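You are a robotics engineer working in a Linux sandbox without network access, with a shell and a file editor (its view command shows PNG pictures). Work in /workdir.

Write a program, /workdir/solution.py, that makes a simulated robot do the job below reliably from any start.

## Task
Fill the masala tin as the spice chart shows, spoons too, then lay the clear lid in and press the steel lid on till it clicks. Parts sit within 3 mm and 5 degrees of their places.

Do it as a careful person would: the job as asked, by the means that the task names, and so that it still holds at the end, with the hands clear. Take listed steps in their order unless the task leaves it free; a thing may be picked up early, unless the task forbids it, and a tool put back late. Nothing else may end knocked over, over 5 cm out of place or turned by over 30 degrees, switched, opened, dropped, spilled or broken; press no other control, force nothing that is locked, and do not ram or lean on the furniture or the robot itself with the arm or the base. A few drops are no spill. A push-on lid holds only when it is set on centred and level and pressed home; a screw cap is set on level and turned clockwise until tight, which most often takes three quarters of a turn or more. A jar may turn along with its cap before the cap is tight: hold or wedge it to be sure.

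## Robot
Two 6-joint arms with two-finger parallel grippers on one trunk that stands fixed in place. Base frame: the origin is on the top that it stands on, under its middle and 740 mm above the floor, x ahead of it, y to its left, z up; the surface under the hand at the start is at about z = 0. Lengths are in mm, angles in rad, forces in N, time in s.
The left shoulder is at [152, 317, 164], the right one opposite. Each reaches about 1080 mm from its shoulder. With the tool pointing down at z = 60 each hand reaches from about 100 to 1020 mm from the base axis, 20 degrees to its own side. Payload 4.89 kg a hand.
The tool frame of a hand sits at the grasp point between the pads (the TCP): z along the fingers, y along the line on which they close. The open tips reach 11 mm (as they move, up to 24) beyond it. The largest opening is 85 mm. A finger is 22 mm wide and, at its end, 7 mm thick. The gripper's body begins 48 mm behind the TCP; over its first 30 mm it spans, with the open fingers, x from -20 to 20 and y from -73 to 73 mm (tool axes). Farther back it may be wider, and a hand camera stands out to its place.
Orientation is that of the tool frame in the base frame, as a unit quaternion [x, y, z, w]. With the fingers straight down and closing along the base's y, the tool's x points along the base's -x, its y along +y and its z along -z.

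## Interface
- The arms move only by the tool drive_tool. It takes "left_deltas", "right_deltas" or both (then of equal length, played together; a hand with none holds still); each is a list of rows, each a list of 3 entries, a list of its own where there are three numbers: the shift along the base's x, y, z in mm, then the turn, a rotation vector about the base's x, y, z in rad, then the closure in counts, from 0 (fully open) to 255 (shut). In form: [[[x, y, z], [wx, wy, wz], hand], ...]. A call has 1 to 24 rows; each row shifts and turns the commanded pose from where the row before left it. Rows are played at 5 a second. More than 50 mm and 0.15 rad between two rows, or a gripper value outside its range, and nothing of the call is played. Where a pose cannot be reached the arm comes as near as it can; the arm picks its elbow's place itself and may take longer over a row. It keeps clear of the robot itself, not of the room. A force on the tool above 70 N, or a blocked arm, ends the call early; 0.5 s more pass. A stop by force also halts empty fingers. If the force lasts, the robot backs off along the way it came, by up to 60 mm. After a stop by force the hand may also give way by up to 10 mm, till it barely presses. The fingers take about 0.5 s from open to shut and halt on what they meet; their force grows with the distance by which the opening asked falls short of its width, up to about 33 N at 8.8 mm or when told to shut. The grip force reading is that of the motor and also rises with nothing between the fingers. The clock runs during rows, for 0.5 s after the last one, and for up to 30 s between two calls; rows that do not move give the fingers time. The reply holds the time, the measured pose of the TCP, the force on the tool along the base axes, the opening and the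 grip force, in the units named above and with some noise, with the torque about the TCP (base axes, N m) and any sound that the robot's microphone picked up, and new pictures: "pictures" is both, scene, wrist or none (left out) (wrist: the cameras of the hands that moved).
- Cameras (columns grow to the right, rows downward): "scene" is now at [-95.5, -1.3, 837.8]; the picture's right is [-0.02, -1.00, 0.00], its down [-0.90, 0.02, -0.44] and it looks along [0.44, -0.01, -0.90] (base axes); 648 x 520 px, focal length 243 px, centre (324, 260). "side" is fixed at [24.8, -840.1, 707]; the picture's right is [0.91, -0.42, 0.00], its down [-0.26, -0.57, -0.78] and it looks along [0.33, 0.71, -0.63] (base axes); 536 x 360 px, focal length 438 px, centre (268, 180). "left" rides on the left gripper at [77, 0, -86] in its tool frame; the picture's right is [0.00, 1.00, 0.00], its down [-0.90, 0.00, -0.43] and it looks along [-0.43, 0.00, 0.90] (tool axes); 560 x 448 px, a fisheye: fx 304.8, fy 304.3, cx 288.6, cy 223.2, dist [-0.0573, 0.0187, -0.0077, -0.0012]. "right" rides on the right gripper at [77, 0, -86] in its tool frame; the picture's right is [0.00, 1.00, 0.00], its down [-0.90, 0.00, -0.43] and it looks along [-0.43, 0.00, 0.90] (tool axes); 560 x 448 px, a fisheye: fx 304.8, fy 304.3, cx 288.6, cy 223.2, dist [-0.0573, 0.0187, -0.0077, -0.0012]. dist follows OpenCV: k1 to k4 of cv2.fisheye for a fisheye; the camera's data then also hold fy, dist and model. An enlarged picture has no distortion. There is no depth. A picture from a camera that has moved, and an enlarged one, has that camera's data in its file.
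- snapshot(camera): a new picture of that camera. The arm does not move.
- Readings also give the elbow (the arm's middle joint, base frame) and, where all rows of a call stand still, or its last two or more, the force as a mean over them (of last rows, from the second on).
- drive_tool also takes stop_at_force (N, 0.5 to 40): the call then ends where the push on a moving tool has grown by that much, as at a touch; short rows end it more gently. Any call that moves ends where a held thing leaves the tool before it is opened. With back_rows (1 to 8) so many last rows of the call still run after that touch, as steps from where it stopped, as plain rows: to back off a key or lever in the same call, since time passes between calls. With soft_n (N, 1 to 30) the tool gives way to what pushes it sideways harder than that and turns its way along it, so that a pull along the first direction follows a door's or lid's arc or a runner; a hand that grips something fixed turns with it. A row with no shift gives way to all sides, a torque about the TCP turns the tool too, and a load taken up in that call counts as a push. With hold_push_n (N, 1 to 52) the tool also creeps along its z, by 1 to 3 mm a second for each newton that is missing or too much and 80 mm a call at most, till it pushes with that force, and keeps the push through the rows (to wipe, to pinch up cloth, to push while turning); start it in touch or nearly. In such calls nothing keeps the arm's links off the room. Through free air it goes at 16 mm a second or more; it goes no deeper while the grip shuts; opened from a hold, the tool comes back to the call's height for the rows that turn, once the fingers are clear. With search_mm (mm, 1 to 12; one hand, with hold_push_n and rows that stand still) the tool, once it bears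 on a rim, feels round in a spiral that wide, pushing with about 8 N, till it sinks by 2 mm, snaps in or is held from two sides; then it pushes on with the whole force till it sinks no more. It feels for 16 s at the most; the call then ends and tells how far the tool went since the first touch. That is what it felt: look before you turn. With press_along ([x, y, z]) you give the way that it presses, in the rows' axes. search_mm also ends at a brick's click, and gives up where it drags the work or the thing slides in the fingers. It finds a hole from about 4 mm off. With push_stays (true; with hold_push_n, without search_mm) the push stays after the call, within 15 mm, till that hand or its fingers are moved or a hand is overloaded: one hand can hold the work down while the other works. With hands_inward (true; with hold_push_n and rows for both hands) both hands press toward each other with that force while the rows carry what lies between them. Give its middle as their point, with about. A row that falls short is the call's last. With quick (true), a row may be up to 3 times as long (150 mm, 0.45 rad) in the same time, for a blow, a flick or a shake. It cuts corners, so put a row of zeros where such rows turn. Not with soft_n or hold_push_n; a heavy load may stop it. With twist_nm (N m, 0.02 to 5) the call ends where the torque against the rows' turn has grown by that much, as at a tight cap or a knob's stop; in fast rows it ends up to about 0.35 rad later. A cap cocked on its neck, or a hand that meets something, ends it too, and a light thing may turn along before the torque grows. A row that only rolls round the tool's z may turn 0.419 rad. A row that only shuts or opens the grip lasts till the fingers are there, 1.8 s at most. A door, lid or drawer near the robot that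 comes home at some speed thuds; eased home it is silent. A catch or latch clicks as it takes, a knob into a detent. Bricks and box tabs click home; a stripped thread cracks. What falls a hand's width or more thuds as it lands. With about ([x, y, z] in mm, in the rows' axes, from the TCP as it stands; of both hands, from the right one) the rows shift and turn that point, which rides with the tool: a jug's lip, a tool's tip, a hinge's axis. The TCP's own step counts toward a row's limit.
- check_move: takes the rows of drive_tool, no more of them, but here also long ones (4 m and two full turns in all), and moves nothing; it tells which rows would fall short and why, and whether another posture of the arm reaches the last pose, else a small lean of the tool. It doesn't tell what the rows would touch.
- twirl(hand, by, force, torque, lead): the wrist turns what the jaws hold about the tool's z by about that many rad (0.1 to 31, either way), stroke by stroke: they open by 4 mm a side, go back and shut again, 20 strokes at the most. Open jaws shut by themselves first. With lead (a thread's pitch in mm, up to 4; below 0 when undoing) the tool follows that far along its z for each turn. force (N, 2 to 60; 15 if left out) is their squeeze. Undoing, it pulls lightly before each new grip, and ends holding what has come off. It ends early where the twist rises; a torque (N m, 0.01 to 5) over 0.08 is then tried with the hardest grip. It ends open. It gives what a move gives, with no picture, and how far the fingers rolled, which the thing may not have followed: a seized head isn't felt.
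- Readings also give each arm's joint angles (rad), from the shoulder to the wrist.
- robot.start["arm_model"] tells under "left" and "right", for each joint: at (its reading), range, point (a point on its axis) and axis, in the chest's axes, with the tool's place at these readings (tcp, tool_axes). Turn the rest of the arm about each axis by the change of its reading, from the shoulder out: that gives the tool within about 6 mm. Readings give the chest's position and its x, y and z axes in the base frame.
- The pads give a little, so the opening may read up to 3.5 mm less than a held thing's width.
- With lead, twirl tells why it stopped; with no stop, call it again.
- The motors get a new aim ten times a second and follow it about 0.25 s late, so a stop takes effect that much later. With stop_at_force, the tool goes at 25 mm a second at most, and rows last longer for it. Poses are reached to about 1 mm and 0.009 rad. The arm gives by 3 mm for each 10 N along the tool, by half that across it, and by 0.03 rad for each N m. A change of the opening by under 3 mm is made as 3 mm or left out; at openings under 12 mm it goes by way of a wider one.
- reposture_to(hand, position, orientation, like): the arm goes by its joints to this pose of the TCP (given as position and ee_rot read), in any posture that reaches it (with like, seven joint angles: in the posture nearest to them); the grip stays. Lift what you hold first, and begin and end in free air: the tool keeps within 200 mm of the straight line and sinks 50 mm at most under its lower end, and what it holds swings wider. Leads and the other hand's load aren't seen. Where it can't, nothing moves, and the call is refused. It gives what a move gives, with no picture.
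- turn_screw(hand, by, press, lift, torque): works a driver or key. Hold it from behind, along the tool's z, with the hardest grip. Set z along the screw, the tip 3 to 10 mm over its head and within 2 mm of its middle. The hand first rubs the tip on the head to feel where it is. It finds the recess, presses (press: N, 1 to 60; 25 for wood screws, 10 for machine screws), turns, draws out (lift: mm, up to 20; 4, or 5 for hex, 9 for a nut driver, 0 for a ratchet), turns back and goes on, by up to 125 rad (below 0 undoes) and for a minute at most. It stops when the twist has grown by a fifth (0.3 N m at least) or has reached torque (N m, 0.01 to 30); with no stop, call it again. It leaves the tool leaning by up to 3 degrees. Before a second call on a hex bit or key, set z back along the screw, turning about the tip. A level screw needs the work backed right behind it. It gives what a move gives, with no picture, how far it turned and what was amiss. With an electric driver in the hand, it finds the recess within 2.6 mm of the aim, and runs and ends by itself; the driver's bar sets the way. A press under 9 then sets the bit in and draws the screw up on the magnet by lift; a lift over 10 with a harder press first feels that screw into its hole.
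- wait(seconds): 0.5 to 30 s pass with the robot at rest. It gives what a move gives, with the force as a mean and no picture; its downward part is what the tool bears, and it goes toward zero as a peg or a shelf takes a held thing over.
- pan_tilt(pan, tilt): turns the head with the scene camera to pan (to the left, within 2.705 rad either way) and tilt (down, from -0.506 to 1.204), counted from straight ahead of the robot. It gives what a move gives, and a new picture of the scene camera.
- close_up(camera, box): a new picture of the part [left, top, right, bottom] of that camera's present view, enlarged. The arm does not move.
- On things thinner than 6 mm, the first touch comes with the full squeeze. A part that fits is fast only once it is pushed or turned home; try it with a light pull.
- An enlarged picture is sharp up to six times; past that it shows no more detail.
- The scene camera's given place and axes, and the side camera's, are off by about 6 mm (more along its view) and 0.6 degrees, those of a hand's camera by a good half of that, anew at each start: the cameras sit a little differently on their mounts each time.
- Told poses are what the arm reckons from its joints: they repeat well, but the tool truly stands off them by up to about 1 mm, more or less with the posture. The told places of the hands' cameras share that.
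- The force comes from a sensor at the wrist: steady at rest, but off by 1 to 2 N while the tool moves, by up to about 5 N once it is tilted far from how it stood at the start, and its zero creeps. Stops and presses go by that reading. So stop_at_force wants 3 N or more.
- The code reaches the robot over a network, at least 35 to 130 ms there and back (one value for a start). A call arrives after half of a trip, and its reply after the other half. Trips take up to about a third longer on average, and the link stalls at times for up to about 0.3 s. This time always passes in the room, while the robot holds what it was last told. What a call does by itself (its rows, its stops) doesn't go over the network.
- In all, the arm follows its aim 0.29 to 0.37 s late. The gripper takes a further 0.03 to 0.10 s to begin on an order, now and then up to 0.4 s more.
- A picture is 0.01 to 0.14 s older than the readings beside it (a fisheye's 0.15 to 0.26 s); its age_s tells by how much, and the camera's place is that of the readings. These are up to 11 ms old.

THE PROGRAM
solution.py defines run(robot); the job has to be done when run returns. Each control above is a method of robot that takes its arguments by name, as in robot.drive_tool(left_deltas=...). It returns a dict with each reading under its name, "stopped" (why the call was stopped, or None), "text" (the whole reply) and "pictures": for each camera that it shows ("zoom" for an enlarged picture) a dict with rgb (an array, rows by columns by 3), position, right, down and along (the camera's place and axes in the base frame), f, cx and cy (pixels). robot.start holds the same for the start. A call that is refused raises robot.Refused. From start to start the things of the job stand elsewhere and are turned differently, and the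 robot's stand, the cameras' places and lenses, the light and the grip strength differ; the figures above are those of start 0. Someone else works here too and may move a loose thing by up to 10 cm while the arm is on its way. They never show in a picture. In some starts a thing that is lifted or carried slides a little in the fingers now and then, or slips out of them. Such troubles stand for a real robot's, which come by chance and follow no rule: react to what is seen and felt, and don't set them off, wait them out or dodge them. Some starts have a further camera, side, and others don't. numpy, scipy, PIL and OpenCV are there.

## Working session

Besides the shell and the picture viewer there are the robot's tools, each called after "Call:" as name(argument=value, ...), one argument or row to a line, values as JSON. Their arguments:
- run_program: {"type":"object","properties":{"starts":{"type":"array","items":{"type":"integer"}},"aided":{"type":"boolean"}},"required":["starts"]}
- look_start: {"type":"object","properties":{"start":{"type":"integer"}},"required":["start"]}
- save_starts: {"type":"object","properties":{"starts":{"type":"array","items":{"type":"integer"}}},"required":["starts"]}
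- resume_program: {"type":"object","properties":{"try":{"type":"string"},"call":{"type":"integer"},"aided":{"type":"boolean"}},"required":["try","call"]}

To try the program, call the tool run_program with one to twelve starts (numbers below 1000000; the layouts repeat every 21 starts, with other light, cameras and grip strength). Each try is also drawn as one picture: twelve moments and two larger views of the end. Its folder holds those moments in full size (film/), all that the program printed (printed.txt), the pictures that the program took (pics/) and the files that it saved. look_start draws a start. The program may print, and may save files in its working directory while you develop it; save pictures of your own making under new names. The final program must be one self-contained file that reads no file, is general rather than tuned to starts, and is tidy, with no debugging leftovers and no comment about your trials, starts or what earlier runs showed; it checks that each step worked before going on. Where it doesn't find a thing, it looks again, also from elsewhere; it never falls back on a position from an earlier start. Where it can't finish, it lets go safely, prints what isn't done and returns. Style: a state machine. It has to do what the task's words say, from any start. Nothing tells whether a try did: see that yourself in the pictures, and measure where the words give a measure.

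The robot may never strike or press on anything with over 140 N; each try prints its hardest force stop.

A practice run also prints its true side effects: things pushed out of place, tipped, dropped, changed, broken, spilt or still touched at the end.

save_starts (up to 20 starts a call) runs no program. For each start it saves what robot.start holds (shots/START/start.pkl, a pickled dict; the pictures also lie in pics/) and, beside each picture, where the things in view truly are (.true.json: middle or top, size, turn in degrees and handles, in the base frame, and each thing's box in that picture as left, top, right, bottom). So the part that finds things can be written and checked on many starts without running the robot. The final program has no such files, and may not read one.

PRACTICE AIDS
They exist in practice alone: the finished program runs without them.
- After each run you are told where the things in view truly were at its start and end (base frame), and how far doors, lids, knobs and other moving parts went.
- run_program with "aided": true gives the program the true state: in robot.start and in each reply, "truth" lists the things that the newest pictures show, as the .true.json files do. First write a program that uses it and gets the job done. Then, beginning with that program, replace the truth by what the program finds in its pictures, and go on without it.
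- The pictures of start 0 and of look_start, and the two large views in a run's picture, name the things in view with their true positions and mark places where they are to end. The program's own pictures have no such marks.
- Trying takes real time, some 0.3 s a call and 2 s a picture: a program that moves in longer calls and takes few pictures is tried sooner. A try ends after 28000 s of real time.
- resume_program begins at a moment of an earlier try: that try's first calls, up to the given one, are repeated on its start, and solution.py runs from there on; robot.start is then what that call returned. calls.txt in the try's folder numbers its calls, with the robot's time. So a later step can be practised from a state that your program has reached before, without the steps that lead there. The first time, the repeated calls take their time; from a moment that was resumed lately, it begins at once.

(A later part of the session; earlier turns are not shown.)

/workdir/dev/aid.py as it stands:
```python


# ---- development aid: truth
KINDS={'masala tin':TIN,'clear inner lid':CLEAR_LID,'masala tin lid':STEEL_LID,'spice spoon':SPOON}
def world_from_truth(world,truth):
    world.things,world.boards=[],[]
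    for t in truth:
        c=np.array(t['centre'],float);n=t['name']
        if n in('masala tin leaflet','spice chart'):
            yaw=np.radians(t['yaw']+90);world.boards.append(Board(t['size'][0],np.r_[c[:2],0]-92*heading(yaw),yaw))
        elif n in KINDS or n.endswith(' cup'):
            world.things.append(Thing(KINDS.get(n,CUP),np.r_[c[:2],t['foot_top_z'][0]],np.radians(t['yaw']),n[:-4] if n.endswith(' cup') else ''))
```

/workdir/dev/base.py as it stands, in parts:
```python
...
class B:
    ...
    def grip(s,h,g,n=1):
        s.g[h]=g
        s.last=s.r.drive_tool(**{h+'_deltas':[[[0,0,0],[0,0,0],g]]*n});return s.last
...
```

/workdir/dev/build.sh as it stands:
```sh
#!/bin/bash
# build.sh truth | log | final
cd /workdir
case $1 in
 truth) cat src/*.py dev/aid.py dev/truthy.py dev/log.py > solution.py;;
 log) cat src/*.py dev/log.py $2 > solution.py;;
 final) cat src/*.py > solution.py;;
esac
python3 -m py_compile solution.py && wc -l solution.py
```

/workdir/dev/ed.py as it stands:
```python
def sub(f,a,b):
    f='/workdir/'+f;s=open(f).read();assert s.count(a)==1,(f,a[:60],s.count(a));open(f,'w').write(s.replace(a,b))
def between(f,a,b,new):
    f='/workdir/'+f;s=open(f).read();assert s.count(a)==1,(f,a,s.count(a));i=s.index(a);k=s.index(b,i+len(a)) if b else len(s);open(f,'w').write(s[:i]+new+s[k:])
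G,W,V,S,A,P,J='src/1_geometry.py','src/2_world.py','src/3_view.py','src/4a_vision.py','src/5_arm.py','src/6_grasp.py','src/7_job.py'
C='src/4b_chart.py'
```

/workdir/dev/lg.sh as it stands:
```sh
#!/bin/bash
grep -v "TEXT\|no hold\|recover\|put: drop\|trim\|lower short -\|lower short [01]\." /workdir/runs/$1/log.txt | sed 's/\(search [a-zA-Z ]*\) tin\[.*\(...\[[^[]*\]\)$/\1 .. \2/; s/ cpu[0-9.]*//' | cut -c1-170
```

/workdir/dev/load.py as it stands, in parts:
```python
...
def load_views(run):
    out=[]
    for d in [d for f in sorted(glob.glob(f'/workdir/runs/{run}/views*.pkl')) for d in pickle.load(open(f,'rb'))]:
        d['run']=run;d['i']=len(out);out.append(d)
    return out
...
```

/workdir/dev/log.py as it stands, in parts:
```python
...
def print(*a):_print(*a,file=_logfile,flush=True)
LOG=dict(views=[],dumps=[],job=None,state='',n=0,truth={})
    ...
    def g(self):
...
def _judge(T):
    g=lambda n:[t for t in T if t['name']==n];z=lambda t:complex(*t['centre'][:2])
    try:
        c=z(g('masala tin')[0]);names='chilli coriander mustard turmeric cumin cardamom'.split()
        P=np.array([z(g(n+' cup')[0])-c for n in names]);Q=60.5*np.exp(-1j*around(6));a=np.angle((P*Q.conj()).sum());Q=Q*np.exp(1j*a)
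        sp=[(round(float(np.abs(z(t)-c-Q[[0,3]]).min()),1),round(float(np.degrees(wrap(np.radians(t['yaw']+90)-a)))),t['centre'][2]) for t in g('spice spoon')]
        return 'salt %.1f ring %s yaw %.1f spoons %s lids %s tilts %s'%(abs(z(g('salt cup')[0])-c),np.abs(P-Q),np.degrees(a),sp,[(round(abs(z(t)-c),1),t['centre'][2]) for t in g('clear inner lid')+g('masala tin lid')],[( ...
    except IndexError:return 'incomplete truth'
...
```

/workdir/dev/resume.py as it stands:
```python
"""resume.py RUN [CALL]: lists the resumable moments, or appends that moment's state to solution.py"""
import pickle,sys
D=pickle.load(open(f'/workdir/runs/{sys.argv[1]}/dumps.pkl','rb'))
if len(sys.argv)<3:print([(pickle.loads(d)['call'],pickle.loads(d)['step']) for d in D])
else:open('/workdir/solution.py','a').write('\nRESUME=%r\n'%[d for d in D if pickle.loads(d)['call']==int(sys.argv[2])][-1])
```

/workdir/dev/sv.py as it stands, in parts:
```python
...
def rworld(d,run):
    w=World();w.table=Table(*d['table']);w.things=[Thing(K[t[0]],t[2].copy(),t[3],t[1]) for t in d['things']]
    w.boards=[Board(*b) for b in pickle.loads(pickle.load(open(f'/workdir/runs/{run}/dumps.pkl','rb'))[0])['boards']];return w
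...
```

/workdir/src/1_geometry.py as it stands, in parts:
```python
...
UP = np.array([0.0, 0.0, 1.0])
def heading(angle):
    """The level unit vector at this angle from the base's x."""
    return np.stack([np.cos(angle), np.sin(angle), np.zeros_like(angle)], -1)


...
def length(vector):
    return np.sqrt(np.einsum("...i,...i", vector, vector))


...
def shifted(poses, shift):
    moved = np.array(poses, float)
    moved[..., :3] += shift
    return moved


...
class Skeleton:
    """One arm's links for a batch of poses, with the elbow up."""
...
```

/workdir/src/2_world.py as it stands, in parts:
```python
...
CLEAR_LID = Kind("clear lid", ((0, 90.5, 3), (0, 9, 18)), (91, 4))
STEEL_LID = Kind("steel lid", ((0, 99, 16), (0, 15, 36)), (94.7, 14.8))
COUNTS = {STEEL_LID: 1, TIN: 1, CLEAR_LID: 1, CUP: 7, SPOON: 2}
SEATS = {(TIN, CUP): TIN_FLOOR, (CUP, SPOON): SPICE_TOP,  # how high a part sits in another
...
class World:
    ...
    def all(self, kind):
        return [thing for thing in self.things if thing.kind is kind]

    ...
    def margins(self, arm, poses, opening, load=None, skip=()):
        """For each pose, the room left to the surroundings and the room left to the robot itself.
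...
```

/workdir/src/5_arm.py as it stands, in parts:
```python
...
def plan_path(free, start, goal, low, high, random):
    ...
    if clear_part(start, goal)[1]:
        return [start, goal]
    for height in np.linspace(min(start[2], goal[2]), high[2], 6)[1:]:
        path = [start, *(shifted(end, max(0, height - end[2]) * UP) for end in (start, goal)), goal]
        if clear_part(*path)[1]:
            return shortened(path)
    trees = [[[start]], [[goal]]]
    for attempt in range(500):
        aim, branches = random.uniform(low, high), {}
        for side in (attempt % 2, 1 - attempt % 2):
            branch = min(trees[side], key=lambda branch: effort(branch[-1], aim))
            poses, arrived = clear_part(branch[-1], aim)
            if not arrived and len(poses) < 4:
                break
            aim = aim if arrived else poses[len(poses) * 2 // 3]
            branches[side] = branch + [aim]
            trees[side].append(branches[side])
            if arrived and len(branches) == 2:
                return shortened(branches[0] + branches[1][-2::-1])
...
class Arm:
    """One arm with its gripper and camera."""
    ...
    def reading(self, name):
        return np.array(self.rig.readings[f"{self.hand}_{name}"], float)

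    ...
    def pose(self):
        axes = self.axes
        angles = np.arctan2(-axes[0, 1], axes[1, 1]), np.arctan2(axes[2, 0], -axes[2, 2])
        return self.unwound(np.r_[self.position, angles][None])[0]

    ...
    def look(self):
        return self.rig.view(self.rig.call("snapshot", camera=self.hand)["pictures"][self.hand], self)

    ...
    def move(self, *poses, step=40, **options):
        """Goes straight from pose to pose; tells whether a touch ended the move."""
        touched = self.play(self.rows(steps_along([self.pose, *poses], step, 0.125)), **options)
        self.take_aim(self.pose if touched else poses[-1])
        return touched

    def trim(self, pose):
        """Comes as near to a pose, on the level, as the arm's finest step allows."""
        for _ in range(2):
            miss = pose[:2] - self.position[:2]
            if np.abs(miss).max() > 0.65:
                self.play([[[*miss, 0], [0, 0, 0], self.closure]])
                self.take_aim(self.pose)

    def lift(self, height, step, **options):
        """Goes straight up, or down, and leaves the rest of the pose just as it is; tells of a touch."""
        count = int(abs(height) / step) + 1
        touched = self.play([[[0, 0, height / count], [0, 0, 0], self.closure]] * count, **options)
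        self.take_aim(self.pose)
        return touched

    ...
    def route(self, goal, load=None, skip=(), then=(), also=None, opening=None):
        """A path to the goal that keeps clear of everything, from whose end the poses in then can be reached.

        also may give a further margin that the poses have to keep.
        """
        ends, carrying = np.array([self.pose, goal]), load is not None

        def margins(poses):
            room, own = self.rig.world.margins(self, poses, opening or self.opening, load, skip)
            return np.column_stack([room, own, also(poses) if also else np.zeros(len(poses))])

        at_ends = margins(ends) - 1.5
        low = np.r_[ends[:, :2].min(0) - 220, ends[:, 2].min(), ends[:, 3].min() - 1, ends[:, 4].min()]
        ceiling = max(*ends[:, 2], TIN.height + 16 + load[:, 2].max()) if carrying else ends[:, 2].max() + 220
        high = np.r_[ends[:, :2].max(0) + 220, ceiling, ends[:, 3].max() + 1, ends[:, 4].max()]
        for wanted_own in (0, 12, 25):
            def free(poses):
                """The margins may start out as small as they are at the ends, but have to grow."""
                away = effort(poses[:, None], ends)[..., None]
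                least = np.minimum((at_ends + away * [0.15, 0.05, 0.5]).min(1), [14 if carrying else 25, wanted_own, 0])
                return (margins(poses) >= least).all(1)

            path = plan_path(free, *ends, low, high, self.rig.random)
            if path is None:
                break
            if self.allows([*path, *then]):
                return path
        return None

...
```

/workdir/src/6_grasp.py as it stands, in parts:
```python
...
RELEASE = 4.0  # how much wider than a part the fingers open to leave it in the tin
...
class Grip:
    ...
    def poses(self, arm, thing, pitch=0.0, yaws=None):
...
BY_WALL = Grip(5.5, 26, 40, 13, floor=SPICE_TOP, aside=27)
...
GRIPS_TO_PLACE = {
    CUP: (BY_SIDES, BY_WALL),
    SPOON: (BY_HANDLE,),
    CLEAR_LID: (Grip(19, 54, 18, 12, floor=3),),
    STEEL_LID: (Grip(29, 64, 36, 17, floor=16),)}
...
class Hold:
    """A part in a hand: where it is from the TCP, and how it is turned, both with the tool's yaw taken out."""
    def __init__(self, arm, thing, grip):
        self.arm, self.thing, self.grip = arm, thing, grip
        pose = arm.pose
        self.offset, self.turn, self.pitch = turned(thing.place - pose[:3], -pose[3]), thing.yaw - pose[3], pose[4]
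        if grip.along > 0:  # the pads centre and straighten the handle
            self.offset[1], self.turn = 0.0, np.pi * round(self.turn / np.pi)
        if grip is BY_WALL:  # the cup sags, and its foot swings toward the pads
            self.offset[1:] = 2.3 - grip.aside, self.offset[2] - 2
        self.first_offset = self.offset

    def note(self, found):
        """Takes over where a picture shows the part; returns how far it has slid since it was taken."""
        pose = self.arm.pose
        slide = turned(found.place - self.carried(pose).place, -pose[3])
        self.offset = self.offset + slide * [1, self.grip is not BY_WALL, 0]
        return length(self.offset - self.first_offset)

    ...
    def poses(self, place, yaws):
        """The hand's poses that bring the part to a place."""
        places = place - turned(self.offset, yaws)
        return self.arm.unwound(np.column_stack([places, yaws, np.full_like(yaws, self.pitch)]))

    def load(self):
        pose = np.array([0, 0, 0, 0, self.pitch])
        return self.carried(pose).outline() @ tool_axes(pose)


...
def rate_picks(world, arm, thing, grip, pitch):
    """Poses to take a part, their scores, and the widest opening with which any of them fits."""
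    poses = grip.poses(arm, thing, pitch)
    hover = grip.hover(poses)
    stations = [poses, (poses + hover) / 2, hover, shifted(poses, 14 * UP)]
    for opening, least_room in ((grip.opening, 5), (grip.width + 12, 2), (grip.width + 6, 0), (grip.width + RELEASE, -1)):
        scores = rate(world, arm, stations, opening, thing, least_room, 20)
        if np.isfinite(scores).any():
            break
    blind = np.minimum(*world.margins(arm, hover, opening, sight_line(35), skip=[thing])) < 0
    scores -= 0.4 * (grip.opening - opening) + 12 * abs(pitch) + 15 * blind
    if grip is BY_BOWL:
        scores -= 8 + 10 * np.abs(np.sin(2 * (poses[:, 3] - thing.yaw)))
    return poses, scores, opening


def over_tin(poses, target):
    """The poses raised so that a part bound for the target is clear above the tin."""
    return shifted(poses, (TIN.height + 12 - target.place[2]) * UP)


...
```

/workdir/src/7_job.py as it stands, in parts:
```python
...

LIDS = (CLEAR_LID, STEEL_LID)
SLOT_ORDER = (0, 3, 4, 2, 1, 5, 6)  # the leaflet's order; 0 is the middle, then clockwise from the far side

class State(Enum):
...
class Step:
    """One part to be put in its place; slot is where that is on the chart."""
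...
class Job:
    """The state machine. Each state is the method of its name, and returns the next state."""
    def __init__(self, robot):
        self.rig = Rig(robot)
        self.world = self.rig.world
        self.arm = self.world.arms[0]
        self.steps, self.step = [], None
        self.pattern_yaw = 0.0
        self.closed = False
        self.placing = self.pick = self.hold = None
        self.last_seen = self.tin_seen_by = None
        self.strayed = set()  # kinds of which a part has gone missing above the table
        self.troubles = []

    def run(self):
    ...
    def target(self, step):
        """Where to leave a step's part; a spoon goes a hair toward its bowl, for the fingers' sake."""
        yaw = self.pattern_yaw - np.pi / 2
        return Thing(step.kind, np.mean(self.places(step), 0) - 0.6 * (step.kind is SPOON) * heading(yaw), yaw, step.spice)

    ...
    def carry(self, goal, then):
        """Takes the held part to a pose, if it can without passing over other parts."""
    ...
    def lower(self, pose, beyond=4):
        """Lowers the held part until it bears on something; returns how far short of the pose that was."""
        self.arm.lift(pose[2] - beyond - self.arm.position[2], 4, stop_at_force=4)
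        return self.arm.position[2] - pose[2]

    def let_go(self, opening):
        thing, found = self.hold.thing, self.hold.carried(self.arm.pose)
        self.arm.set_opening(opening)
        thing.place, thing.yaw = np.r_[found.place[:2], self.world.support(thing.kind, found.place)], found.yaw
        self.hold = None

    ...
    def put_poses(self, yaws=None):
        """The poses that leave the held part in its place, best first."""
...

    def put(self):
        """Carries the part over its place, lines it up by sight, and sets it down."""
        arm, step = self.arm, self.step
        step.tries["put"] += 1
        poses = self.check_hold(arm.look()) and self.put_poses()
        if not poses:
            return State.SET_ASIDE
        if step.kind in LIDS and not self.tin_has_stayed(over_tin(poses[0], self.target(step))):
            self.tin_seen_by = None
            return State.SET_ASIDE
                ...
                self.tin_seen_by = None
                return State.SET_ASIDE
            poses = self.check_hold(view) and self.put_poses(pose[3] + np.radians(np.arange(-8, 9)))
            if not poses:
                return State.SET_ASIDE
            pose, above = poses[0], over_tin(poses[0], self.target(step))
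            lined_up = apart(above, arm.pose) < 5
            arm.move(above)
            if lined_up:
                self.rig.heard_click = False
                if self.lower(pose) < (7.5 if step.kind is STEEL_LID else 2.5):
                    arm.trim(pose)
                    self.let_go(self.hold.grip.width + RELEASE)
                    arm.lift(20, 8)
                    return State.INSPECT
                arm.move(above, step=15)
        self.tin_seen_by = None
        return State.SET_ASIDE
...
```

```bash
cd /workdir && dev/lg.sh 040_start23 | sed -n '/approach clear lid/,$p' | head -50; echo; dev/lg.sh 040_start31 | grep -v inspect | sed -n '/approach turmeric cup/,/put turmeric cup/p;/approach chilli spoon/,/approach clear/p'; dev/lg.sh 040_start32 | sed -n '/approach clear lid/,/put clear/p'
```

```text
[383] t571 approach clear lid left [329.1 422.   30.   30.    0. ] w19 a0.0 o54 direct True s45
[387] t577 grasp clear lid w 18.8 dF [-0.7 -0.4 -1.3]
   hold True [-1.7  0.   0. ] w 18.8
   lower short 17.7 above [-0.   0.4] xy err [-0.1  0.5] F [-0.6 -0.2 -3.4]
   lower short 20.1 above [ 0.1 -0.4] xy err [ 0.1 -0.4] F [-1.  -0.5 -1.3]
   hold True [ 1.8 -1.7  0. ] w 18.8
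   lower short 6.7 above [0.3 0.1] xy err [0.8 0. ] F [-0.6 -1.2 -3.9]
   hold True [-1.3  1.   0. ] w 18.8
   lower short 17.2 above [-0.5 -0.4] xy err [-0.3  0.3] F [-0.8  0.  -3.8]
[391] t603 put clear lid 
   lower short 2.5 above [-0.6 -0.2] xy err [-0.1 -0.2] F [-1.  -0.6  1.6]
[413] t611 set_aside clear lid 
[418] t611 approach clear lid left [319.9 409.8  30.   30.    0. ] w19 a0.0 o54 direct True s43
[419] t617 inspect clear lid saltcu:0.7 mustcu:0.3 turmcu:1.2 coricu:1.4 chilcu:1.4 cumicu:1.2 cardcu:1.6 chilsp:0.9/-0.7deg turmsp:2.2/-0.7deg TRUE salt 0.0 ring [1.1 0.
[424] t622 approach clear lid left [319.4 410.2  30.   30.    0. ] w19 a0.0 o54 direct True s43
[428] t627 grasp clear lid w 18.8 dF [ 0.6  0.5 -1.9]
[432] t641 put clear lid 
[443] t645 inspect clear lid saltcu:0.7 mustcu:0.3 turmcu:1.2 coricu:1.4 chilcu:1.4 cumicu:1.2 cardcu:1.6 chilsp:0.9/-0.7deg turmsp:2.2/-0.7deg cl:1.0 TRUE salt 0.0 ring 
[448] t656 approach steel lid right [ 179.  -211.8   43.4   27.    15. ] w29 a0.0 o64 direct False s24
[454] t663 grasp steel lid w 29.5 dF [-0.9  0.1 -2.7]
[459] t669 set_aside steel lid 
[464] t669 approach steel lid right [ 199.3 -190.    42.3   30.     0. ] w29 a0.0 o64 direct True s47
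[465] t675 inspect steel lid saltcu:0.7 mustcu:0.3 turmcu:1.2 coricu:1.4 chilcu:1.4 cumicu:1.2 cardcu:1.6 chilsp:0.9/-0.7deg turmsp:2.2/-0.7deg cl:0.9
[470] t680 approach steel lid right [ 199.1 -189.9   42.3   30.     0. ] w29 a0.0 o64 direct True s47
[474] t685 grasp steel lid w 27.6 dF [ 0.9  0.  -2. ]
   held unseen, view 114
   hold False [0. 0. 0.] w 27.6
[478] t685 put steel lid 
   lower short 13.5 above [-0.5 -0.3] xy err [-0.5  0.4] F [ 0.3 -0.9  1.4]
[479] t691 set_aside steel lid 
[484] t693 approach steel lid right [ 198.8 -189.4   42.3   30.     0. ] w29 a0.0 o64 direct True s47
[488] t700 grasp steel lid w 29.5 dF [ 0.  -0.6 -1.5]
   lower short 2.5 above [ 0.1 -0.1] xy err [-0.4 -0.4] F [-2.  -1.4 -1.6]
[493] t714 put steel lid 
[504] t717 inspect steel lid saltcu:0.7 mustcu:0.3 turmcu:1.2 coricu:1.4 chilcu:1.4 cumicu:1.2 cardcu:1.6 chilsp:0.9/-0.7deg turmsp:2.2/-0.7deg cl:0.9 st:0.0
[508] t729 press steel lid 
The tin is filled and closed.
[514] t734 finish steel lid 

[138] t226 approach turmeric cup left [211.2  24.3  44.4 -57.    0. ] w58 a0.0 o85.0 direct True s41
[142] t232 grasp turmeric cup w 57.6 dF [-0.2 -0.1 -1.2]
   hold True [-2.9 -0.3  0. ] w 57.6
   lower short 3.0 above [-0.3 -0.2] xy err [ 0.3 -0.2] F [-0.2 -0.9 -0.1]
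   lower short 2.6 above [-0.8  0.4] xy err [-0.  -0.3] F [-0.5 -0.6  0.4]
   lower short 2.5 above [-0.4  0.8] xy err [ 0.2 -0.5] F [-0.5 -0.4  0. ]
   lower short 2.5 above [0.1 0.4] xy err [0.5 0.1] F [ 0.1 -0.9  0. ]
[146] t271 put turmeric cup 
[170] t281 approach turmeric cup left [200.   30.2  44.4 -60.    0. ] w58 a0.0 o85.0 direct True s41
   locate turmeric cup [200.   30.2   0. ] -> [120.9  39.3   0. ] view 44
[175] t290 approach turmeric cup left [200.   30.2  44.4 -60.    0. ] w58 a0.0 o85.0 direct True s40
   locate turmeric cup [120.9  39.3   0. ] -> [103.4  41.2   0. ] view 45
[179] t294 approach turmeric cup left [ 120.9   39.3   44.4 -114.     0. ] w58 a0.0 o85.0 direct True s38
[183] t297 approach turmeric cup left [ 103.7   41.5   44.4 -108.     0. ] w58 a0.0 o85.0 direct True s36
[187] t303 grasp turmeric cup w 56.7 dF [-0.1 -0.4 -1.7]
[191] t324 put turmeric cup 
[317] t502 approach chilli spoon left [164.9 317.6  28.4 -75.   27. ] w20 a0.0 o66 direct False s3
[321] t509 grasp chilli spoon w 66.3 dF [-0.3  0.3 -0.4]
grasp: the fingers did not close on the spoon
   forget spoon [152.3 322.5   0. ]
[327] t514 search chilli spoon .. spo[153. 334.]
[331] t521 approach chilli spoon left [165.6 326.7  27.7 -78.   38. ] w20 a0.0 o66 direct False s4
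[335] t528 grasp chilli spoon w 66.0 dF [ 0.6  0.4 -0.1]
grasp: the fingers did not close on the spoon
   forget spoon [152.8 333.5   0. ]
[341] t533 search chilli spoon .. spo[148. 353.]
[345] t548 approach chilli spoon left [166.5 350.5  27.7 174.  -38. ] w20 a0.0 o66 direct False s4
[351] t556 grasp chilli spoon w 20.1 dF [ 0.  -0.5 -0.8]
[356] t563 set_aside chilli spoon 
[361] t571 approach chilli spoon left [312.9 370.8  28.5 -10.1   0. ] w8 a0.0 o30 direct True s23
[366] t578 grasp chilli spoon w 8.1 dF [-0.1 -0.9 -0.5]
[371] t593 put chilli spoon 
[388] t614 nudge_spoon chilli spoon 
[402] t642 nudge_cup chilli cup 
[421] t659 approach turmeric spoon left [452.3 422.2  28.5  63.3   0. ] w8 a0.0 o30 direct True s27
[425] t664 grasp turmeric spoon w 8.1 dF [ 0.   0.1 -0.9]
[429] t680 put turmeric spoon 
[447] t702 nudge_spoon chilli spoon 
[461] t724 nudge_cup turmeric cup 
[477] t745 nudge_spoon turmeric spoon 
[491] t760 approach clear lid left [295.9 553.8  30.   60.    0. ] w19 a0.0 o54 direct True s45
[377] t565 approach clear lid right [257.  396.2  31.  177.  -15. ] w19 a0.0 o54 direct False s23
[383] t570 grasp clear lid w 0.0 dF [-0.5  0.  -0.6]
grasp: stopped in row 4 (right hand): the held thing left the tool; the commanded pose is now the measured one
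   forget clear lid [253.4 396.4  14.1]
[388] t578 inspect clear lid saltcu:0.8 mustcu:1.2 turmcu:0.7 coricu:1.5 chilcu:0.9 cumicu:0.9 cardcu:1.3 chilsp:1.2/-0.4deg turmsp:0.1/0.4deg TRUE salt 1.0 ring [0.9 0.7
[393] t581 search clear lid .. cle[253. 397.]
[396] t587 approach clear lid right [257.  396.4  31.  174.  -15. ] w19 a0.0 o54 direct False s23
[400] t592 grasp clear lid w 18.9 dF [-0.1  0.1 -1.9]
[404] t598 set_aside clear lid 
[409] t604 approach clear lid left [300.  329.5  30.   12.    0. ] w19 a0.0 o54 direct True s43
[412] t609 inspect clear lid saltcu:0.8 mustcu:1.0 turmcu:1.2 coricu:0.6 chilcu:1.4 cumicu:0.7 cardcu:1.5 chilsp:1.4/-0.8deg turmsp:0.4/-0.1deg TRUE salt 1.0 ring [0.9 0.
[418] t614 approach clear lid left [298.9 329.7  30.   12.    0. ] w19 a0.0 o54 direct True s43
[422] t619 grasp clear lid w 0.0 dF [ 0.   0.2 -0.5]
grasp: stopped in row 4 (left hand): the held thing left the tool; the commanded pose is now the measured one
   forget clear lid [298.4 329.4  14.5]
[427] t626 inspect clear lid saltcu:0.3 mustcu:0.6 turmcu:1.4 coricu:0.2 chilcu:1.1 cumicu:0.9 cardcu:1.1 chilsp:1.2/-0.9deg turmsp:0.4/-0.1deg TRUE salt 1.0 ring [0.9 0.
[432] t629 search clear lid .. cle[299. 330.]
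[435] t632 approach clear lid left [298.6 329.6  30.   12.    0. ] w19 a0.0 o54 direct True s43
[439] t637 grasp clear lid w 18.9 dF [-0.2  0.6 -1.8]
[443] t650 put clear lid 
```

```bash
cd /workdir/dev && python3 - <<'E'
from ed import *
sub(J,'''    def put(self):
        """Carries''','''    def wind_in(self, above):
        """Circles down past the rim of the tin, which leaves the clear lid little play; tells whether it got in."""
        helix = [shifted(above, 2.2 * heading(turn) - (11 + 1.1 * turn) * UP) for turn in np.linspace(0, 2.5 * np.pi, 11)]
        return not self.arm.move(*helix, shifted(above, -21 * UP), step=4, stop_at_force=15)

    def set_in(self, pose, above):
        """Lowers the held part from above its place, and lets go of it if it gets there."""
        arm, kind = self.arm, self.step.kind
        self.rig.heard_click = False
        if kind is CLEAR_LID and not self.wind_in(above) or self.lower(pose) > (7.5 if kind in LIDS else 2.5):
            arm.move(above, step=15)
            return False
        if kind is not CLEAR_LID:
            arm.trim(pose)
        self.let_go(self.hold.grip.width + RELEASE)
        arm.lift(20, 8)
        return True

    def put(self):
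        """Carries''')
between(J,'''            if lined_up:
                self.rig.heard_click''','''        self.tin_seen_by = None
        return State.SET_ASIDE

    def inspect''','''            if lined_up and self.set_in(pose, above):
                return State.INSPECT
            if lined_up and step.kind in LIDS:
                break
''')
sub(P,'''        self.offset = self.offset + slide * [1, self.grip is not BY_WALL, 0]
''','''        if self.thing.kind not in LIDS or length(slide) > 1.5:
            self.offset = self.offset + slide * [1, self.grip is not BY_WALL, 0]
''')
sub(P,'''        if grip.along > 0:  # the pads centre and straighten the handle
''','''        if thing.kind in LIDS:  # the pads centre the knob
            self.offset[1] = 0.0
        if grip.along > 0:  # they centre and straighten the handle
''')
sub(J,'LIDS = (CLEAR_LID, STEEL_LID)\n','')
sub(W,'COUNTS = {STEEL','LIDS = (CLEAR_LID, STEEL_LID)\nCOUNTS = {STEEL')
E
cat > x_helix.py <<'E'

_set_in=Job.set_in
def _trial(self,pose,above):
    if self.step.kind is not CLEAR_LID:return _set_in(self,pose,above)
    arm=self.arm
    def rel():
        arm.look();g=lambda n:[t for t in LOG['now'] if t['name']==n][0];l,t=g('clear inner lid'),g('masala tin')
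        return np.array(l['centre'])-np.array(t['centre'])*[1,1,0],l['tilt'],t['centre'][:2]
    for k,(a,e) in enumerate([(0,0),(0,2),(3.14,2),(1.57,2),(4.71,2),(.8,2.5),(3.9,2.5),(2.4,2.5),(5.5,2.5),(0,3),(3.14,3),(1.57,3),(4.71,3),(0,0)]):
        r=rel();d=e*heading(above[3]+a)-r[0]*[1,1,0];above,pose=shifted(above,d),shifted(pose,d);arm.move(above);r0=rel()
        ok=self.wind_in(above);r1=rel();F=arm.reading('force')
        s=self.lower(pose) if ok else None
        _print(k,a,e,'above',r0,'wound',ok,r1[:2],F,'short',s and round(s,1),rel()[:2],_judge(LOG['now'])[:45])
        arm.lift(above[2]-arm.pose[2],8)
    _set_in(self,pose,above);raise SystemExit
Job.set_in=_trial
E
./build.sh log dev/x_helix.py; python3 resume.py 040_start29
```

```text
2122 solution.py
[(47, 'None'), (67, 'None'), (73, 'salt cup'), (95, 'salt cup'), (114, 'mustard cup'), (137, 'mustard cup'), (158, 'turmeric cup'), (179, 'coriander cup'), (193, 'chilli cup'), (214, 'chilli cup'), (237, 'cumin cup'), (243, 'cardamom cup'), (266, 'cardamom cup'), (289, 'chilli spoon'), (312, 'turmeric spoon'), (333, 'clear lid'), (368, 'clear lid'), (395, 'clear lid'), (422, 'clear lid'), (449, 'clear lid'), (476, 'clear lid'), (503, 'clear lid'), (530, 'clear lid')]
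```

```bash
cd /workdir/dev && sed -i 's/    _set_in(self,pose,above);raise SystemExit/    return _set_in(self,pose,above)/' x_helix.py && ./build.sh log dev/x_helix.py; python3 resume.py 040_start29 312
```

```text
2122 solution.py
```

Call:
resume_program(
  try="040_start29",
  call=312,
  aided=true,
)

```text
start 29: the program ran to its end; ended at 716 s after 211 calls; force stops 0; side effects: none; picture: runs/041_start29/film.png
truly, at the start (base frame, mm): masala tin middle [266.0, 82.0, 33.0], turned -105.0 degrees; salt cup middle [385.0, -144.0, 20.0], turned 12.0 degrees; turmeric cup middle [103.0, 158.0, 20.0], turned -51.0 degrees; mustard cup middle [404.0, 278.0, 20.0], turned -102.0 degrees; coriander cup middle [442.0, 159.0, 20.0], turned 14.0 degrees; chilli cup middle [131.0, 291.0, 20.0], turned -55.0 degrees; cardamom cup middle [442.0, 38.0, 20.0], turned -109.0 degrees; cumin cup middle [293.0, -82.0, 20.0], turned 179.0 degrees; spice spoon middle [433.0, -35.0, 5.0], turned -47.0 degrees; spice spoon middle [510.0, 403.0, 5.0], turned -122.0 degrees; clear inner lid middle [362.0, 490.0, 9.0], turned -61.0 degrees; masala tin lid middle [46.0, -204.0, 18.0], turned -10.0 degrees; spice chart middle [567.0, -133.0, 133.0], turned -102.0 degrees; masala tin leaflet middle [678.0, 250.0, 133.0], turned -106.0 degrees
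truly, at the end (base frame, mm): masala tin middle [282.0, 85.0, 33.0], turned -98.0 degrees; salt cup middle [281.0, 85.0, 24.0], turned 49.0 degrees; turmeric cup middle [222.0, 92.0, 24.0], turned -22.0 degrees; mustard cup middle [245.0, 36.0, 24.0], turned -14.0 degrees; coriander cup middle [305.0, 29.0, 24.0], turned -21.0 degrees; chilli cup middle [342.0, 78.0, 24.0], turned -2.0 degrees; cardamom cup middle [318.0, 133.0, 24.0], turned -47.0 degrees; cumin cup middle [258.0, 141.0, 24.0], turned -136.0 degrees; spice spoon middle [342.0, 78.0, 33.0], turned -98.0 degrees; spice spoon middle [221.0, 93.0, 33.0], turned -97.0 degrees; clear inner lid middle [281.0, 85.0, 53.0], turned -140.0 degrees; masala tin lid middle [282.0, 85.0, 72.0], turned 7.0 degrees
9.0, 82.0]) wound True (array([ 0.,  0., 63.]), 2) [0.8 1.4 3.3] short 4.7 (array([ 0.,  0., 55.]), 1) salt 1.0 ring [0.9 0.4 0.4 1.  0.4 0.7] yaw -
3 1.57 2 above (array([ 1.,  1., 82.]), 0, [268.0, 83.0]) wound True (array([ 0.,  0., 63.]), 3) [1.1 1.4 3.7] short 5.3 (array([ 0., -1., 55.]), 1) salt 0.0 ring [0.9 0.5 1.2 0.6 0.6 1.1] yaw -
4 4.71 2 above (array([-1., -2., 84.]), 1, [270.0, 85.0]) wound True (array([-1.,  0., 62.]), 2) [1.2 1.  3.5] short 3.2 (array([ 0.,  0., 53.]), 0) salt 1.0 ring [1.  0.5 1.1 1.4 0.5 1.3] yaw -
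5 0.8 2.5 above (array([ 3.,  0., 83.]), 0, [270.0, 83.0]) wound True (array([-2.,  0., 62.]), 5) [ 0.5 -0.5 -0.3] short 7.6 (array([-2.,  0., 57.]), 3) salt 1.0 ring [0.6 1.  1.1 1.5 0.5 1.1] yaw -
6 3.9 2.5 above (array([-3., -1., 83.]), 3, [275.0, 84.0]) wound True (array([-1.,  0., 62.]), 3) [ 0.2 -0.1 -0.9] short 4.3 (array([-1.,  0., 54.]), 0) salt 1.0 ring [0.6 0.1 0.6 0.5 0.1 0.6] yaw -
7 2.4 2.5 above (array([ 0.,  2., 84.]), 0, [274.0, 83.0]) wound True (array([-1.,  0., 64.]), 2) [1.3 1.4 3. ] short 4.8 (array([-1., -1., 55.]), 1) salt 1.4 ring [0.5 1.1 1.2 1.  0.6 1.1] yaw -
8 5.5 2.5 above (array([ 0., -2., 85.]), 2, [275.0, 86.0]) wound True (array([-2.,  0., 63.]), 2) [ 0.5 -0.7 -0.6] short 3.6 (array([-2.,  0., 54.]), 0) salt 1.0 ring [0.4 1.1 0.6 1.2 0.3 0.8] yaw -
9 0 3 above (array([ 2., -1., 84.]), 0, [277.0, 84.0]) wound True (array([ 0.,  0., 63.]), 6) [ 0.7 -0.3 -0.5] short 5.6 (array([ 0.,  0., 56.]), 2) salt 0.0 ring [1.3 0.6 1.  0.9 0.9 1. ] yaw -
10 3.14 3 above (array([-3.,  2., 84.]), 2, [280.0, 82.0]) wound True (array([-1.,  0., 64.]), 7) [2.2 0.5 0.7] short 5.3 (array([-1.,  0., 56.]), 1) salt 1.0 ring [0.2 0.7 0.8 0.2 0.3 0.3] yaw -
11 1.57 3 above (array([ 2.,  2., 84.]), 1, [278.0, 85.0]) wound True (array([-1.,  1., 64.]), 3) [0.5 0.3 4.6] short 2.8 (array([-1.,  0., 54.]), 0) salt 1.0 ring [0.3 0.6 1.4 0.3 0.6 0.2] yaw -
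12 4.71 3 above (array([-1., -2., 84.]), 1, [281.0, 87.0]) wound True (array([ 0.,  0., 63.]), 1) [ 0.4  0.2 -0.2] short 2.0 (array([ 0.,  0., 53.]), 0) salt 1.0 ring [1.2 0.8 1.6 0.8 0.4 0.6] yaw -
13 0 0 above (array([ 0.,  0., 85.]), 0, [280.0, 85.0]) wound True (array([-1.,  0., 63.]), 1) [ 0.2 -0.9  0.4] short 1.9 (array([-1., -1., 53.]), 0) salt 1.0 ring [0.1 1.  1.5 1.1 0.  0.9] yaw -
JUDGE salt 1.0 ring [0.3 0.8 0.9 0.3 0.5 0.5] yaw -7.0 spoons [(0.3, -1, 33.0), (1.2, 0, 33.0)] lids [(1.0, 53.0), (0.0, 72.0)] tilts []
closed True troubles [] tries mustard cup:ap2pu2
```

```bash
cd /workdir/dev && python3 - <<'E'
from ed import *
sub(J,'(7.5 if kind in LIDS else 2.5)','(8.5 if kind in LIDS else 2.5)')
E
cat > t_route.py <<'E'
from sv import *
import time
np.set_printoptions(suppress=True,precision=1,linewidth=220)
class R:
    Refused=KeyError
    def __init__(s,d):s.start=d['readings']
def setup(run,i):
    d=load_views(run)[i];j=Job(R(d));w=rworld(d,run);j.world.table,j.world.things,j.world.boards=w.table,w.things,w.boards
    D=pickle.loads(pickle.load(open(f'/workdir/runs/{run}/dumps.pkl','rb'))[-1])
    for a,x in zip(j.world.arms,D['arms']):
        a.closure,a.camera_error,a.rest,a.at_rest=x
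        if a.hand==d['hand']:j.arm=a
    Arm.allows=lambda s,p:True
    return j,d
if __name__=='__main__':
    j,d=setup('040_start22',78);lid=j.world.all(CLEAR_LID)[0];lid.place=d['held'][1];j.hold=Hold(j.arm,lid,GRIPS_TO_PLACE[CLEAR_LID][0])
    print([(b.foot,b.yaw,b.width) for b in j.world.boards],j.arm.pose)
    for z in (44,112,150,190,230):
        print(z)
        for y in range(580,180,-40):
            P=np.array([[x,y,z,0,0] for x in range(240,440,10)],float);P[:,3]=Skeleton('left',P).pan
            room,own=j.world.margins(j.arm,P,19,j.hold.load(),[lid])
            print(y,' '.join('%4d'%r if o>=0 else '   .' for r,o in zip(room,own)))
E
python3 t_route.py
```

```text
[(array([491.5, -78.1,   0. ]), np.float64(0.015820061220085075), 300.0), (array([559.5, 428. ,   0. ]), np.float64(-0.03317993877991494), 420.0)] [259.9 589.7  44.    1.3   0. ]
44
580   72   72   72   72   72   72   72   72   72   72   72   72   72   72   72   72   65   55   46   37
540    .    .    .   72   72   72   72   72   72   72   72   72   72   72   72   72   64   54   45   36
500    .    .    .    .    .   72   72   72   72   72   72   72   72   72   72   72   63   53   43   35
460    .    .    .    .    .    .   72   72   72   72   72   72   72   72   72   71   61   51   42   34
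420    .    .    .    .    .    .    .   51   53   55   57   60   63   66   71   70   60   50   41   32
380    .    .    .    .    .    .   10   11   13   16   19   22   26   30   34   39   45   49   40   31
340    .    .    .    .    .  -12  -11  -13  -10  -12   -8   -6   -3    0    0    6   12   19   25   30
300    .    .    .  -13  -11   -8  -14  -14  -14  -14  -11  -14  -14  -14  -14  -14   -9   -1   -1    5
260  -13  -14  -14  -15  -15  -15  -15  -14  -14  -14  -14  -14  -14  -14  -18  -14  -14  -14   -6    2
220  -13  -13  -16  -14  -14  -14  -17  -14  -13  -14  -14  -14  -14  -14   -9  -14  -14  -14  -18  -14
112
580  140  140  140  140  140  140  140  140  140  140  140  139  131  122  113  104   95   87   78   69
540    .    .  140  140  140  140  140  140  140  140  140  139  130  121  112  103   94   85   77   68
500    .    .    .    .  130  130  130  131  132  134  136  137  128  120  111  102   93   84   75   67
460    .    .    .    .    .   90   91   92   93   95   97  100  103  106  109  101   92   83   74   66
420    .    .    .    .    .   52   53   54   55   57   59   62   65   68   72   77   81   82   73   64
380    .    .    .    .    .   18   19   19   20   22   25   27   30   34   38   42   47   53   58   63
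340    .    .    .    .   16   16   15   15   15   15   15   15   15   15   15   16   20   24   30   35
300    .    .   16   15   15   16   15   15   16   15   15   15   15   15   15   15   15   15   15   16
260   15   16   15   15   15   16   15   16   15   15   16   16   16   16   16   16   16   15   15   15
220   15   15   15   15   15   15   15   15   15   15   16   16   16   16   15   15   15   15   15   15
150
580  178  178  178  178  178  178  178  178  178  175  166  157  149  140  131  122  113  104   96   87
540  178  178  178  177  177  177  178  178  178  174  165  156  147  139  130  121  112  103   95   86
500    .    .  140  139  139  140  140  141  142  143  145  147  146  137  129  120  111  102   93   84
460    .    .    .  104  104  104  104  105  107  108  110  112  115  117  120  119  110  101   92   83
420    .    .    .    .   73   73   73   74   75   76   78   80   83   85   89   92   96  100   91   82
380    .    .    .   54   54   54   54   55   55   56   57   58   59   61   63   66   70   74   77   81
340    .    .   53   53   53   53   53   53   53   53   53   53   53   53   53   54   55   57   59   62
300   53   53   53   53   53   53   53   53   54   53   53   53   53   53   53   53   53   53   53   54
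260   53   53   53   53   53   53   53   53   53   53   53   53   53   53   53   53   53   53   53   53
220   53   53   53   53   53   53   53   53   53   53   53   53   54   53   53   53   53   53   53   53
190
580  218  218  218  218  218  218  218  212  203  194  185  176  167  159  150  141  132  123  114  106
540    .  194  193  193  193  193  194  194  195  193  184  175  166  157  148  140  131  122  113  105
500    .    .    .  159  159  159  160  160  161  163  164  166  165  156  148  139  130  121  112  103
460    .    .    .    .  129  129  130  130  131  133  134  136  138  140  143  137  129  120  111  102
420    .    .    .    .  106  106  106  107  107  108  109  111  113  115  117  120  123  119  110  101
380    .    .    .    .   94   94   94   94   94   95   95   96   97   98   99  101  104  106  109  100
340    .    .    .   93   93   93   93   93   93   93   93   93   93   93   93   93   94   95   97   99
300    .   93   93   93   93   93   93   93   93   93   93   93   93   93   93   93   93   93   93   93
260   93   93   93   93   93   93   93   93   93   93   93   93   93   93   93   93   93   93   93   93
220   93   93   93   93   93   93   93   93   93   93   93   93   93   93   93   93   93   93   93   93
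230
580  249  248  248  248  248  248  239  231  222  213  204  195  186  178  169  160  151  142  133  124
540  217  216  216  215  215  216  216  216  217  212  203  194  185  176  167  159  150  141  132  124
500    .    .  186  185  185  186  186  187  187  188  190  191  184  175  166  158  149  140  131  122
460    .    .    .  160  160  160  161  161  162  163  164  166  168  169  165  156  147  139  130  121
420    .    .    .    .  142  142  143  143  143  144  145  146  148  149  151  153  146  137  129  120
380    .    .    .  134  134  134  134  134  134  134  135  135  136  137  138  139  141  136  128  119
340    .    .  133  133  133  133  133  133  133  133  133  133  133  133  133  133  134  135  126  117
300  133  133  133  133  133  133  133  133  133  133  133  133  133  133  133  133  133  133  125  116
260  133  133  133  133  133  133  133  133  133  133  133  133  133  133  133  133  133  133  124  115
220  133  133  133  133  133  133  133  133  133  133  133  133  133  133  133  133  133  127  120  114
```

```bash
cd /workdir/dev && python3 - <<'E'
from ed import *
sub(A,'''        aim, branches = random.uniform(low, high), {}
''','''        aim, branches = random.uniform(low, high), {}
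        aim[2] = random.choice([aim[2], high[2]])
''')
sub(A,'TIN.height + 16 + load','TIN.height + 20 + load')
E
cat > t_route2.py <<'E'
from t_route import *
j,d=setup('040_start22',78);lid=j.world.all(CLEAR_LID)[0];lid.place=d['held'][1];j.hold=Hold(j.arm,lid,GRIPS_TO_PLACE[CLEAR_LID][0])
j.step=Step(CLEAR_LID);j.pattern_yaw=0
Arm.follow=lambda s,p,step=0:print(np.array(p)[:,:4].round(1).tolist())
above=over_tin(j.put_poses()[0],j.target(j.step))
for k in range(8):
    t=time.time();print(j.carry(shifted(above,60*(-1)**k*heading(above[3]+np.pi/2)),[above]),round(time.time()-t,1))
E
python3 t_route2.py; grep -B3 -A3 "no hold" ../runs/040_start31/log.txt | cut -c1-150; python3 - <<'E'
from calib import *
V=load_views('040_start31')
for i,d in enumerate(V):
    if d['step']=='chilli spoon' and d['state'] in('grasp','search'): print(i,d['state'],[(t['centre'],t['yaw']) for t in d['truth'] if t['name']=='spice spoon'])
E
```

```text
[[259.9, 589.7, 44.0, 1.3], [267.0, 449.9, 116.4, -0.9], [299.6, 249.3, 112.2, -0.8], [299.6, 241.2, 108.0, -0.4]]
True 0.2
[[259.9, 589.7, 44.0, 1.3], [400.6, 342.0, 116.4, 1.5], [254.5, 93.8, 112.2, -0.3], [253.7, 130.3, 108.0, -0.4]]
True 0.4
[[259.9, 589.7, 44.0, 1.3], [478.4, 278.8, 112.2, -0.3], [289.4, 209.6, 112.2, -0.5], [299.6, 241.2, 108.0, -0.4]]
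True 0.7
[[259.9, 589.7, 44.0, 1.3], [416.7, 330.0, 116.4, 0.5], [236.4, 102.4, 112.2, -0.4], [253.7, 130.3, 108.0, -0.4]]
True 0.2
[[259.9, 589.7, 44.0, 1.3], [306.1, 396.6, 115.2, 0.0], [293.7, 278.2, 112.2, -0.3], [299.6, 241.2, 108.0, -0.4]]
True 0.9
[[259.9, 589.7, 44.0, 1.3], [437.9, 284.2, 116.4, 2.2], [293.2, 91.4, 116.4, -0.3], [253.7, 130.3, 108.0, -0.4]]
True 0.4
[[259.9, 589.7, 44.0, 1.3], [419.6, 320.2, 116.4, -0.0], [244.1, 237.3, 116.4, -0.2], [299.6, 241.2, 108.0, -0.4]]
True 0.8
[[259.9, 589.7, 44.0, 1.3], [432.9, 288.7, 116.4, 1.9], [251.9, 102.2, 111.5, -0.1], [253.7, 130.3, 108.0, -0.4]]
True 0.8
[300] t482 cpu3.2 put cardamom cup 
[309] t492 cpu0.4 inspect cardamom cup saltcu:1.4 mustcu:0.2 turmcu:0.8 coricu:0.8 chilcu:0.6 cumicu:0.6 cardcu:0.1
[317] t502 cpu3.6 approach chilli spoon left [164.9 317.6  28.4 -75.   27. ] w20 a0.0 o66 direct False s3
   no hold 0.0 33.5
[321] t509 cpu0.1 grasp chilli spoon w 66.3 dF [-0.3  0.3 -0.4]
grasp: the fingers did not close on the spoon
   forget spoon [152.3 322.5   0. ]
[326] t511 cpu0.0 recover chilli spoon 
[327] t514 cpu0.9 search chilli spoon tin[293. 185.] cup[354. 181.] cup[232. 188.] cup[320. 130.] cup[266. 240.] cup[326. 236.] ste[ 177. -216.] cup[2
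[331] t521 cpu3.4 approach chilli spoon left [165.6 326.7  27.7 -78.   38. ] w20 a0.0 o66 direct False s4
   no hold 0.0 32.0
[335] t528 cpu0.1 grasp chilli spoon w 66.0 dF [ 0.6  0.4 -0.1]
grasp: the fingers did not close on the spoon
   forget spoon [152.8 333.5   0. ]
78 grasp [([153.0, 323.0, 5.0], -175.0), ([457.0, 431.0, 5.0], -117.0)]
79 search [([153.0, 334.0, 5.0], -175.0), ([457.0, 431.0, 5.0], -117.0)]
81 grasp [([153.0, 334.0, 5.0], -175.0), ([457.0, 431.0, 5.0], -117.0)]
82 search [([149.0, 353.0, 5.0], 174.0), ([457.0, 431.0, 5.0], -117.0)]
84 grasp [([149.0, 353.0, 5.0], 174.0), ([457.0, 431.0, 5.0], -117.0)]
86 grasp [([323.0, 369.0, 5.0], 170.0), ([457.0, 431.0, 5.0], -117.0)]
```

```bash
cd /workdir/dev && python3 - <<'E'
from ed import *
sub(P,'''        scores -= 8 + 10 * np.abs(np.sin(2 * (poses[:, 3] - thing.yaw)))
''','''        askew = poses[:, 3] - thing.yaw
        scores -= 8 + 10 * np.abs(np.sin(2 * askew)) + 10 * np.abs(np.sin(askew))
''')
E
./build.sh log
```

```text
2108 solution.py
```

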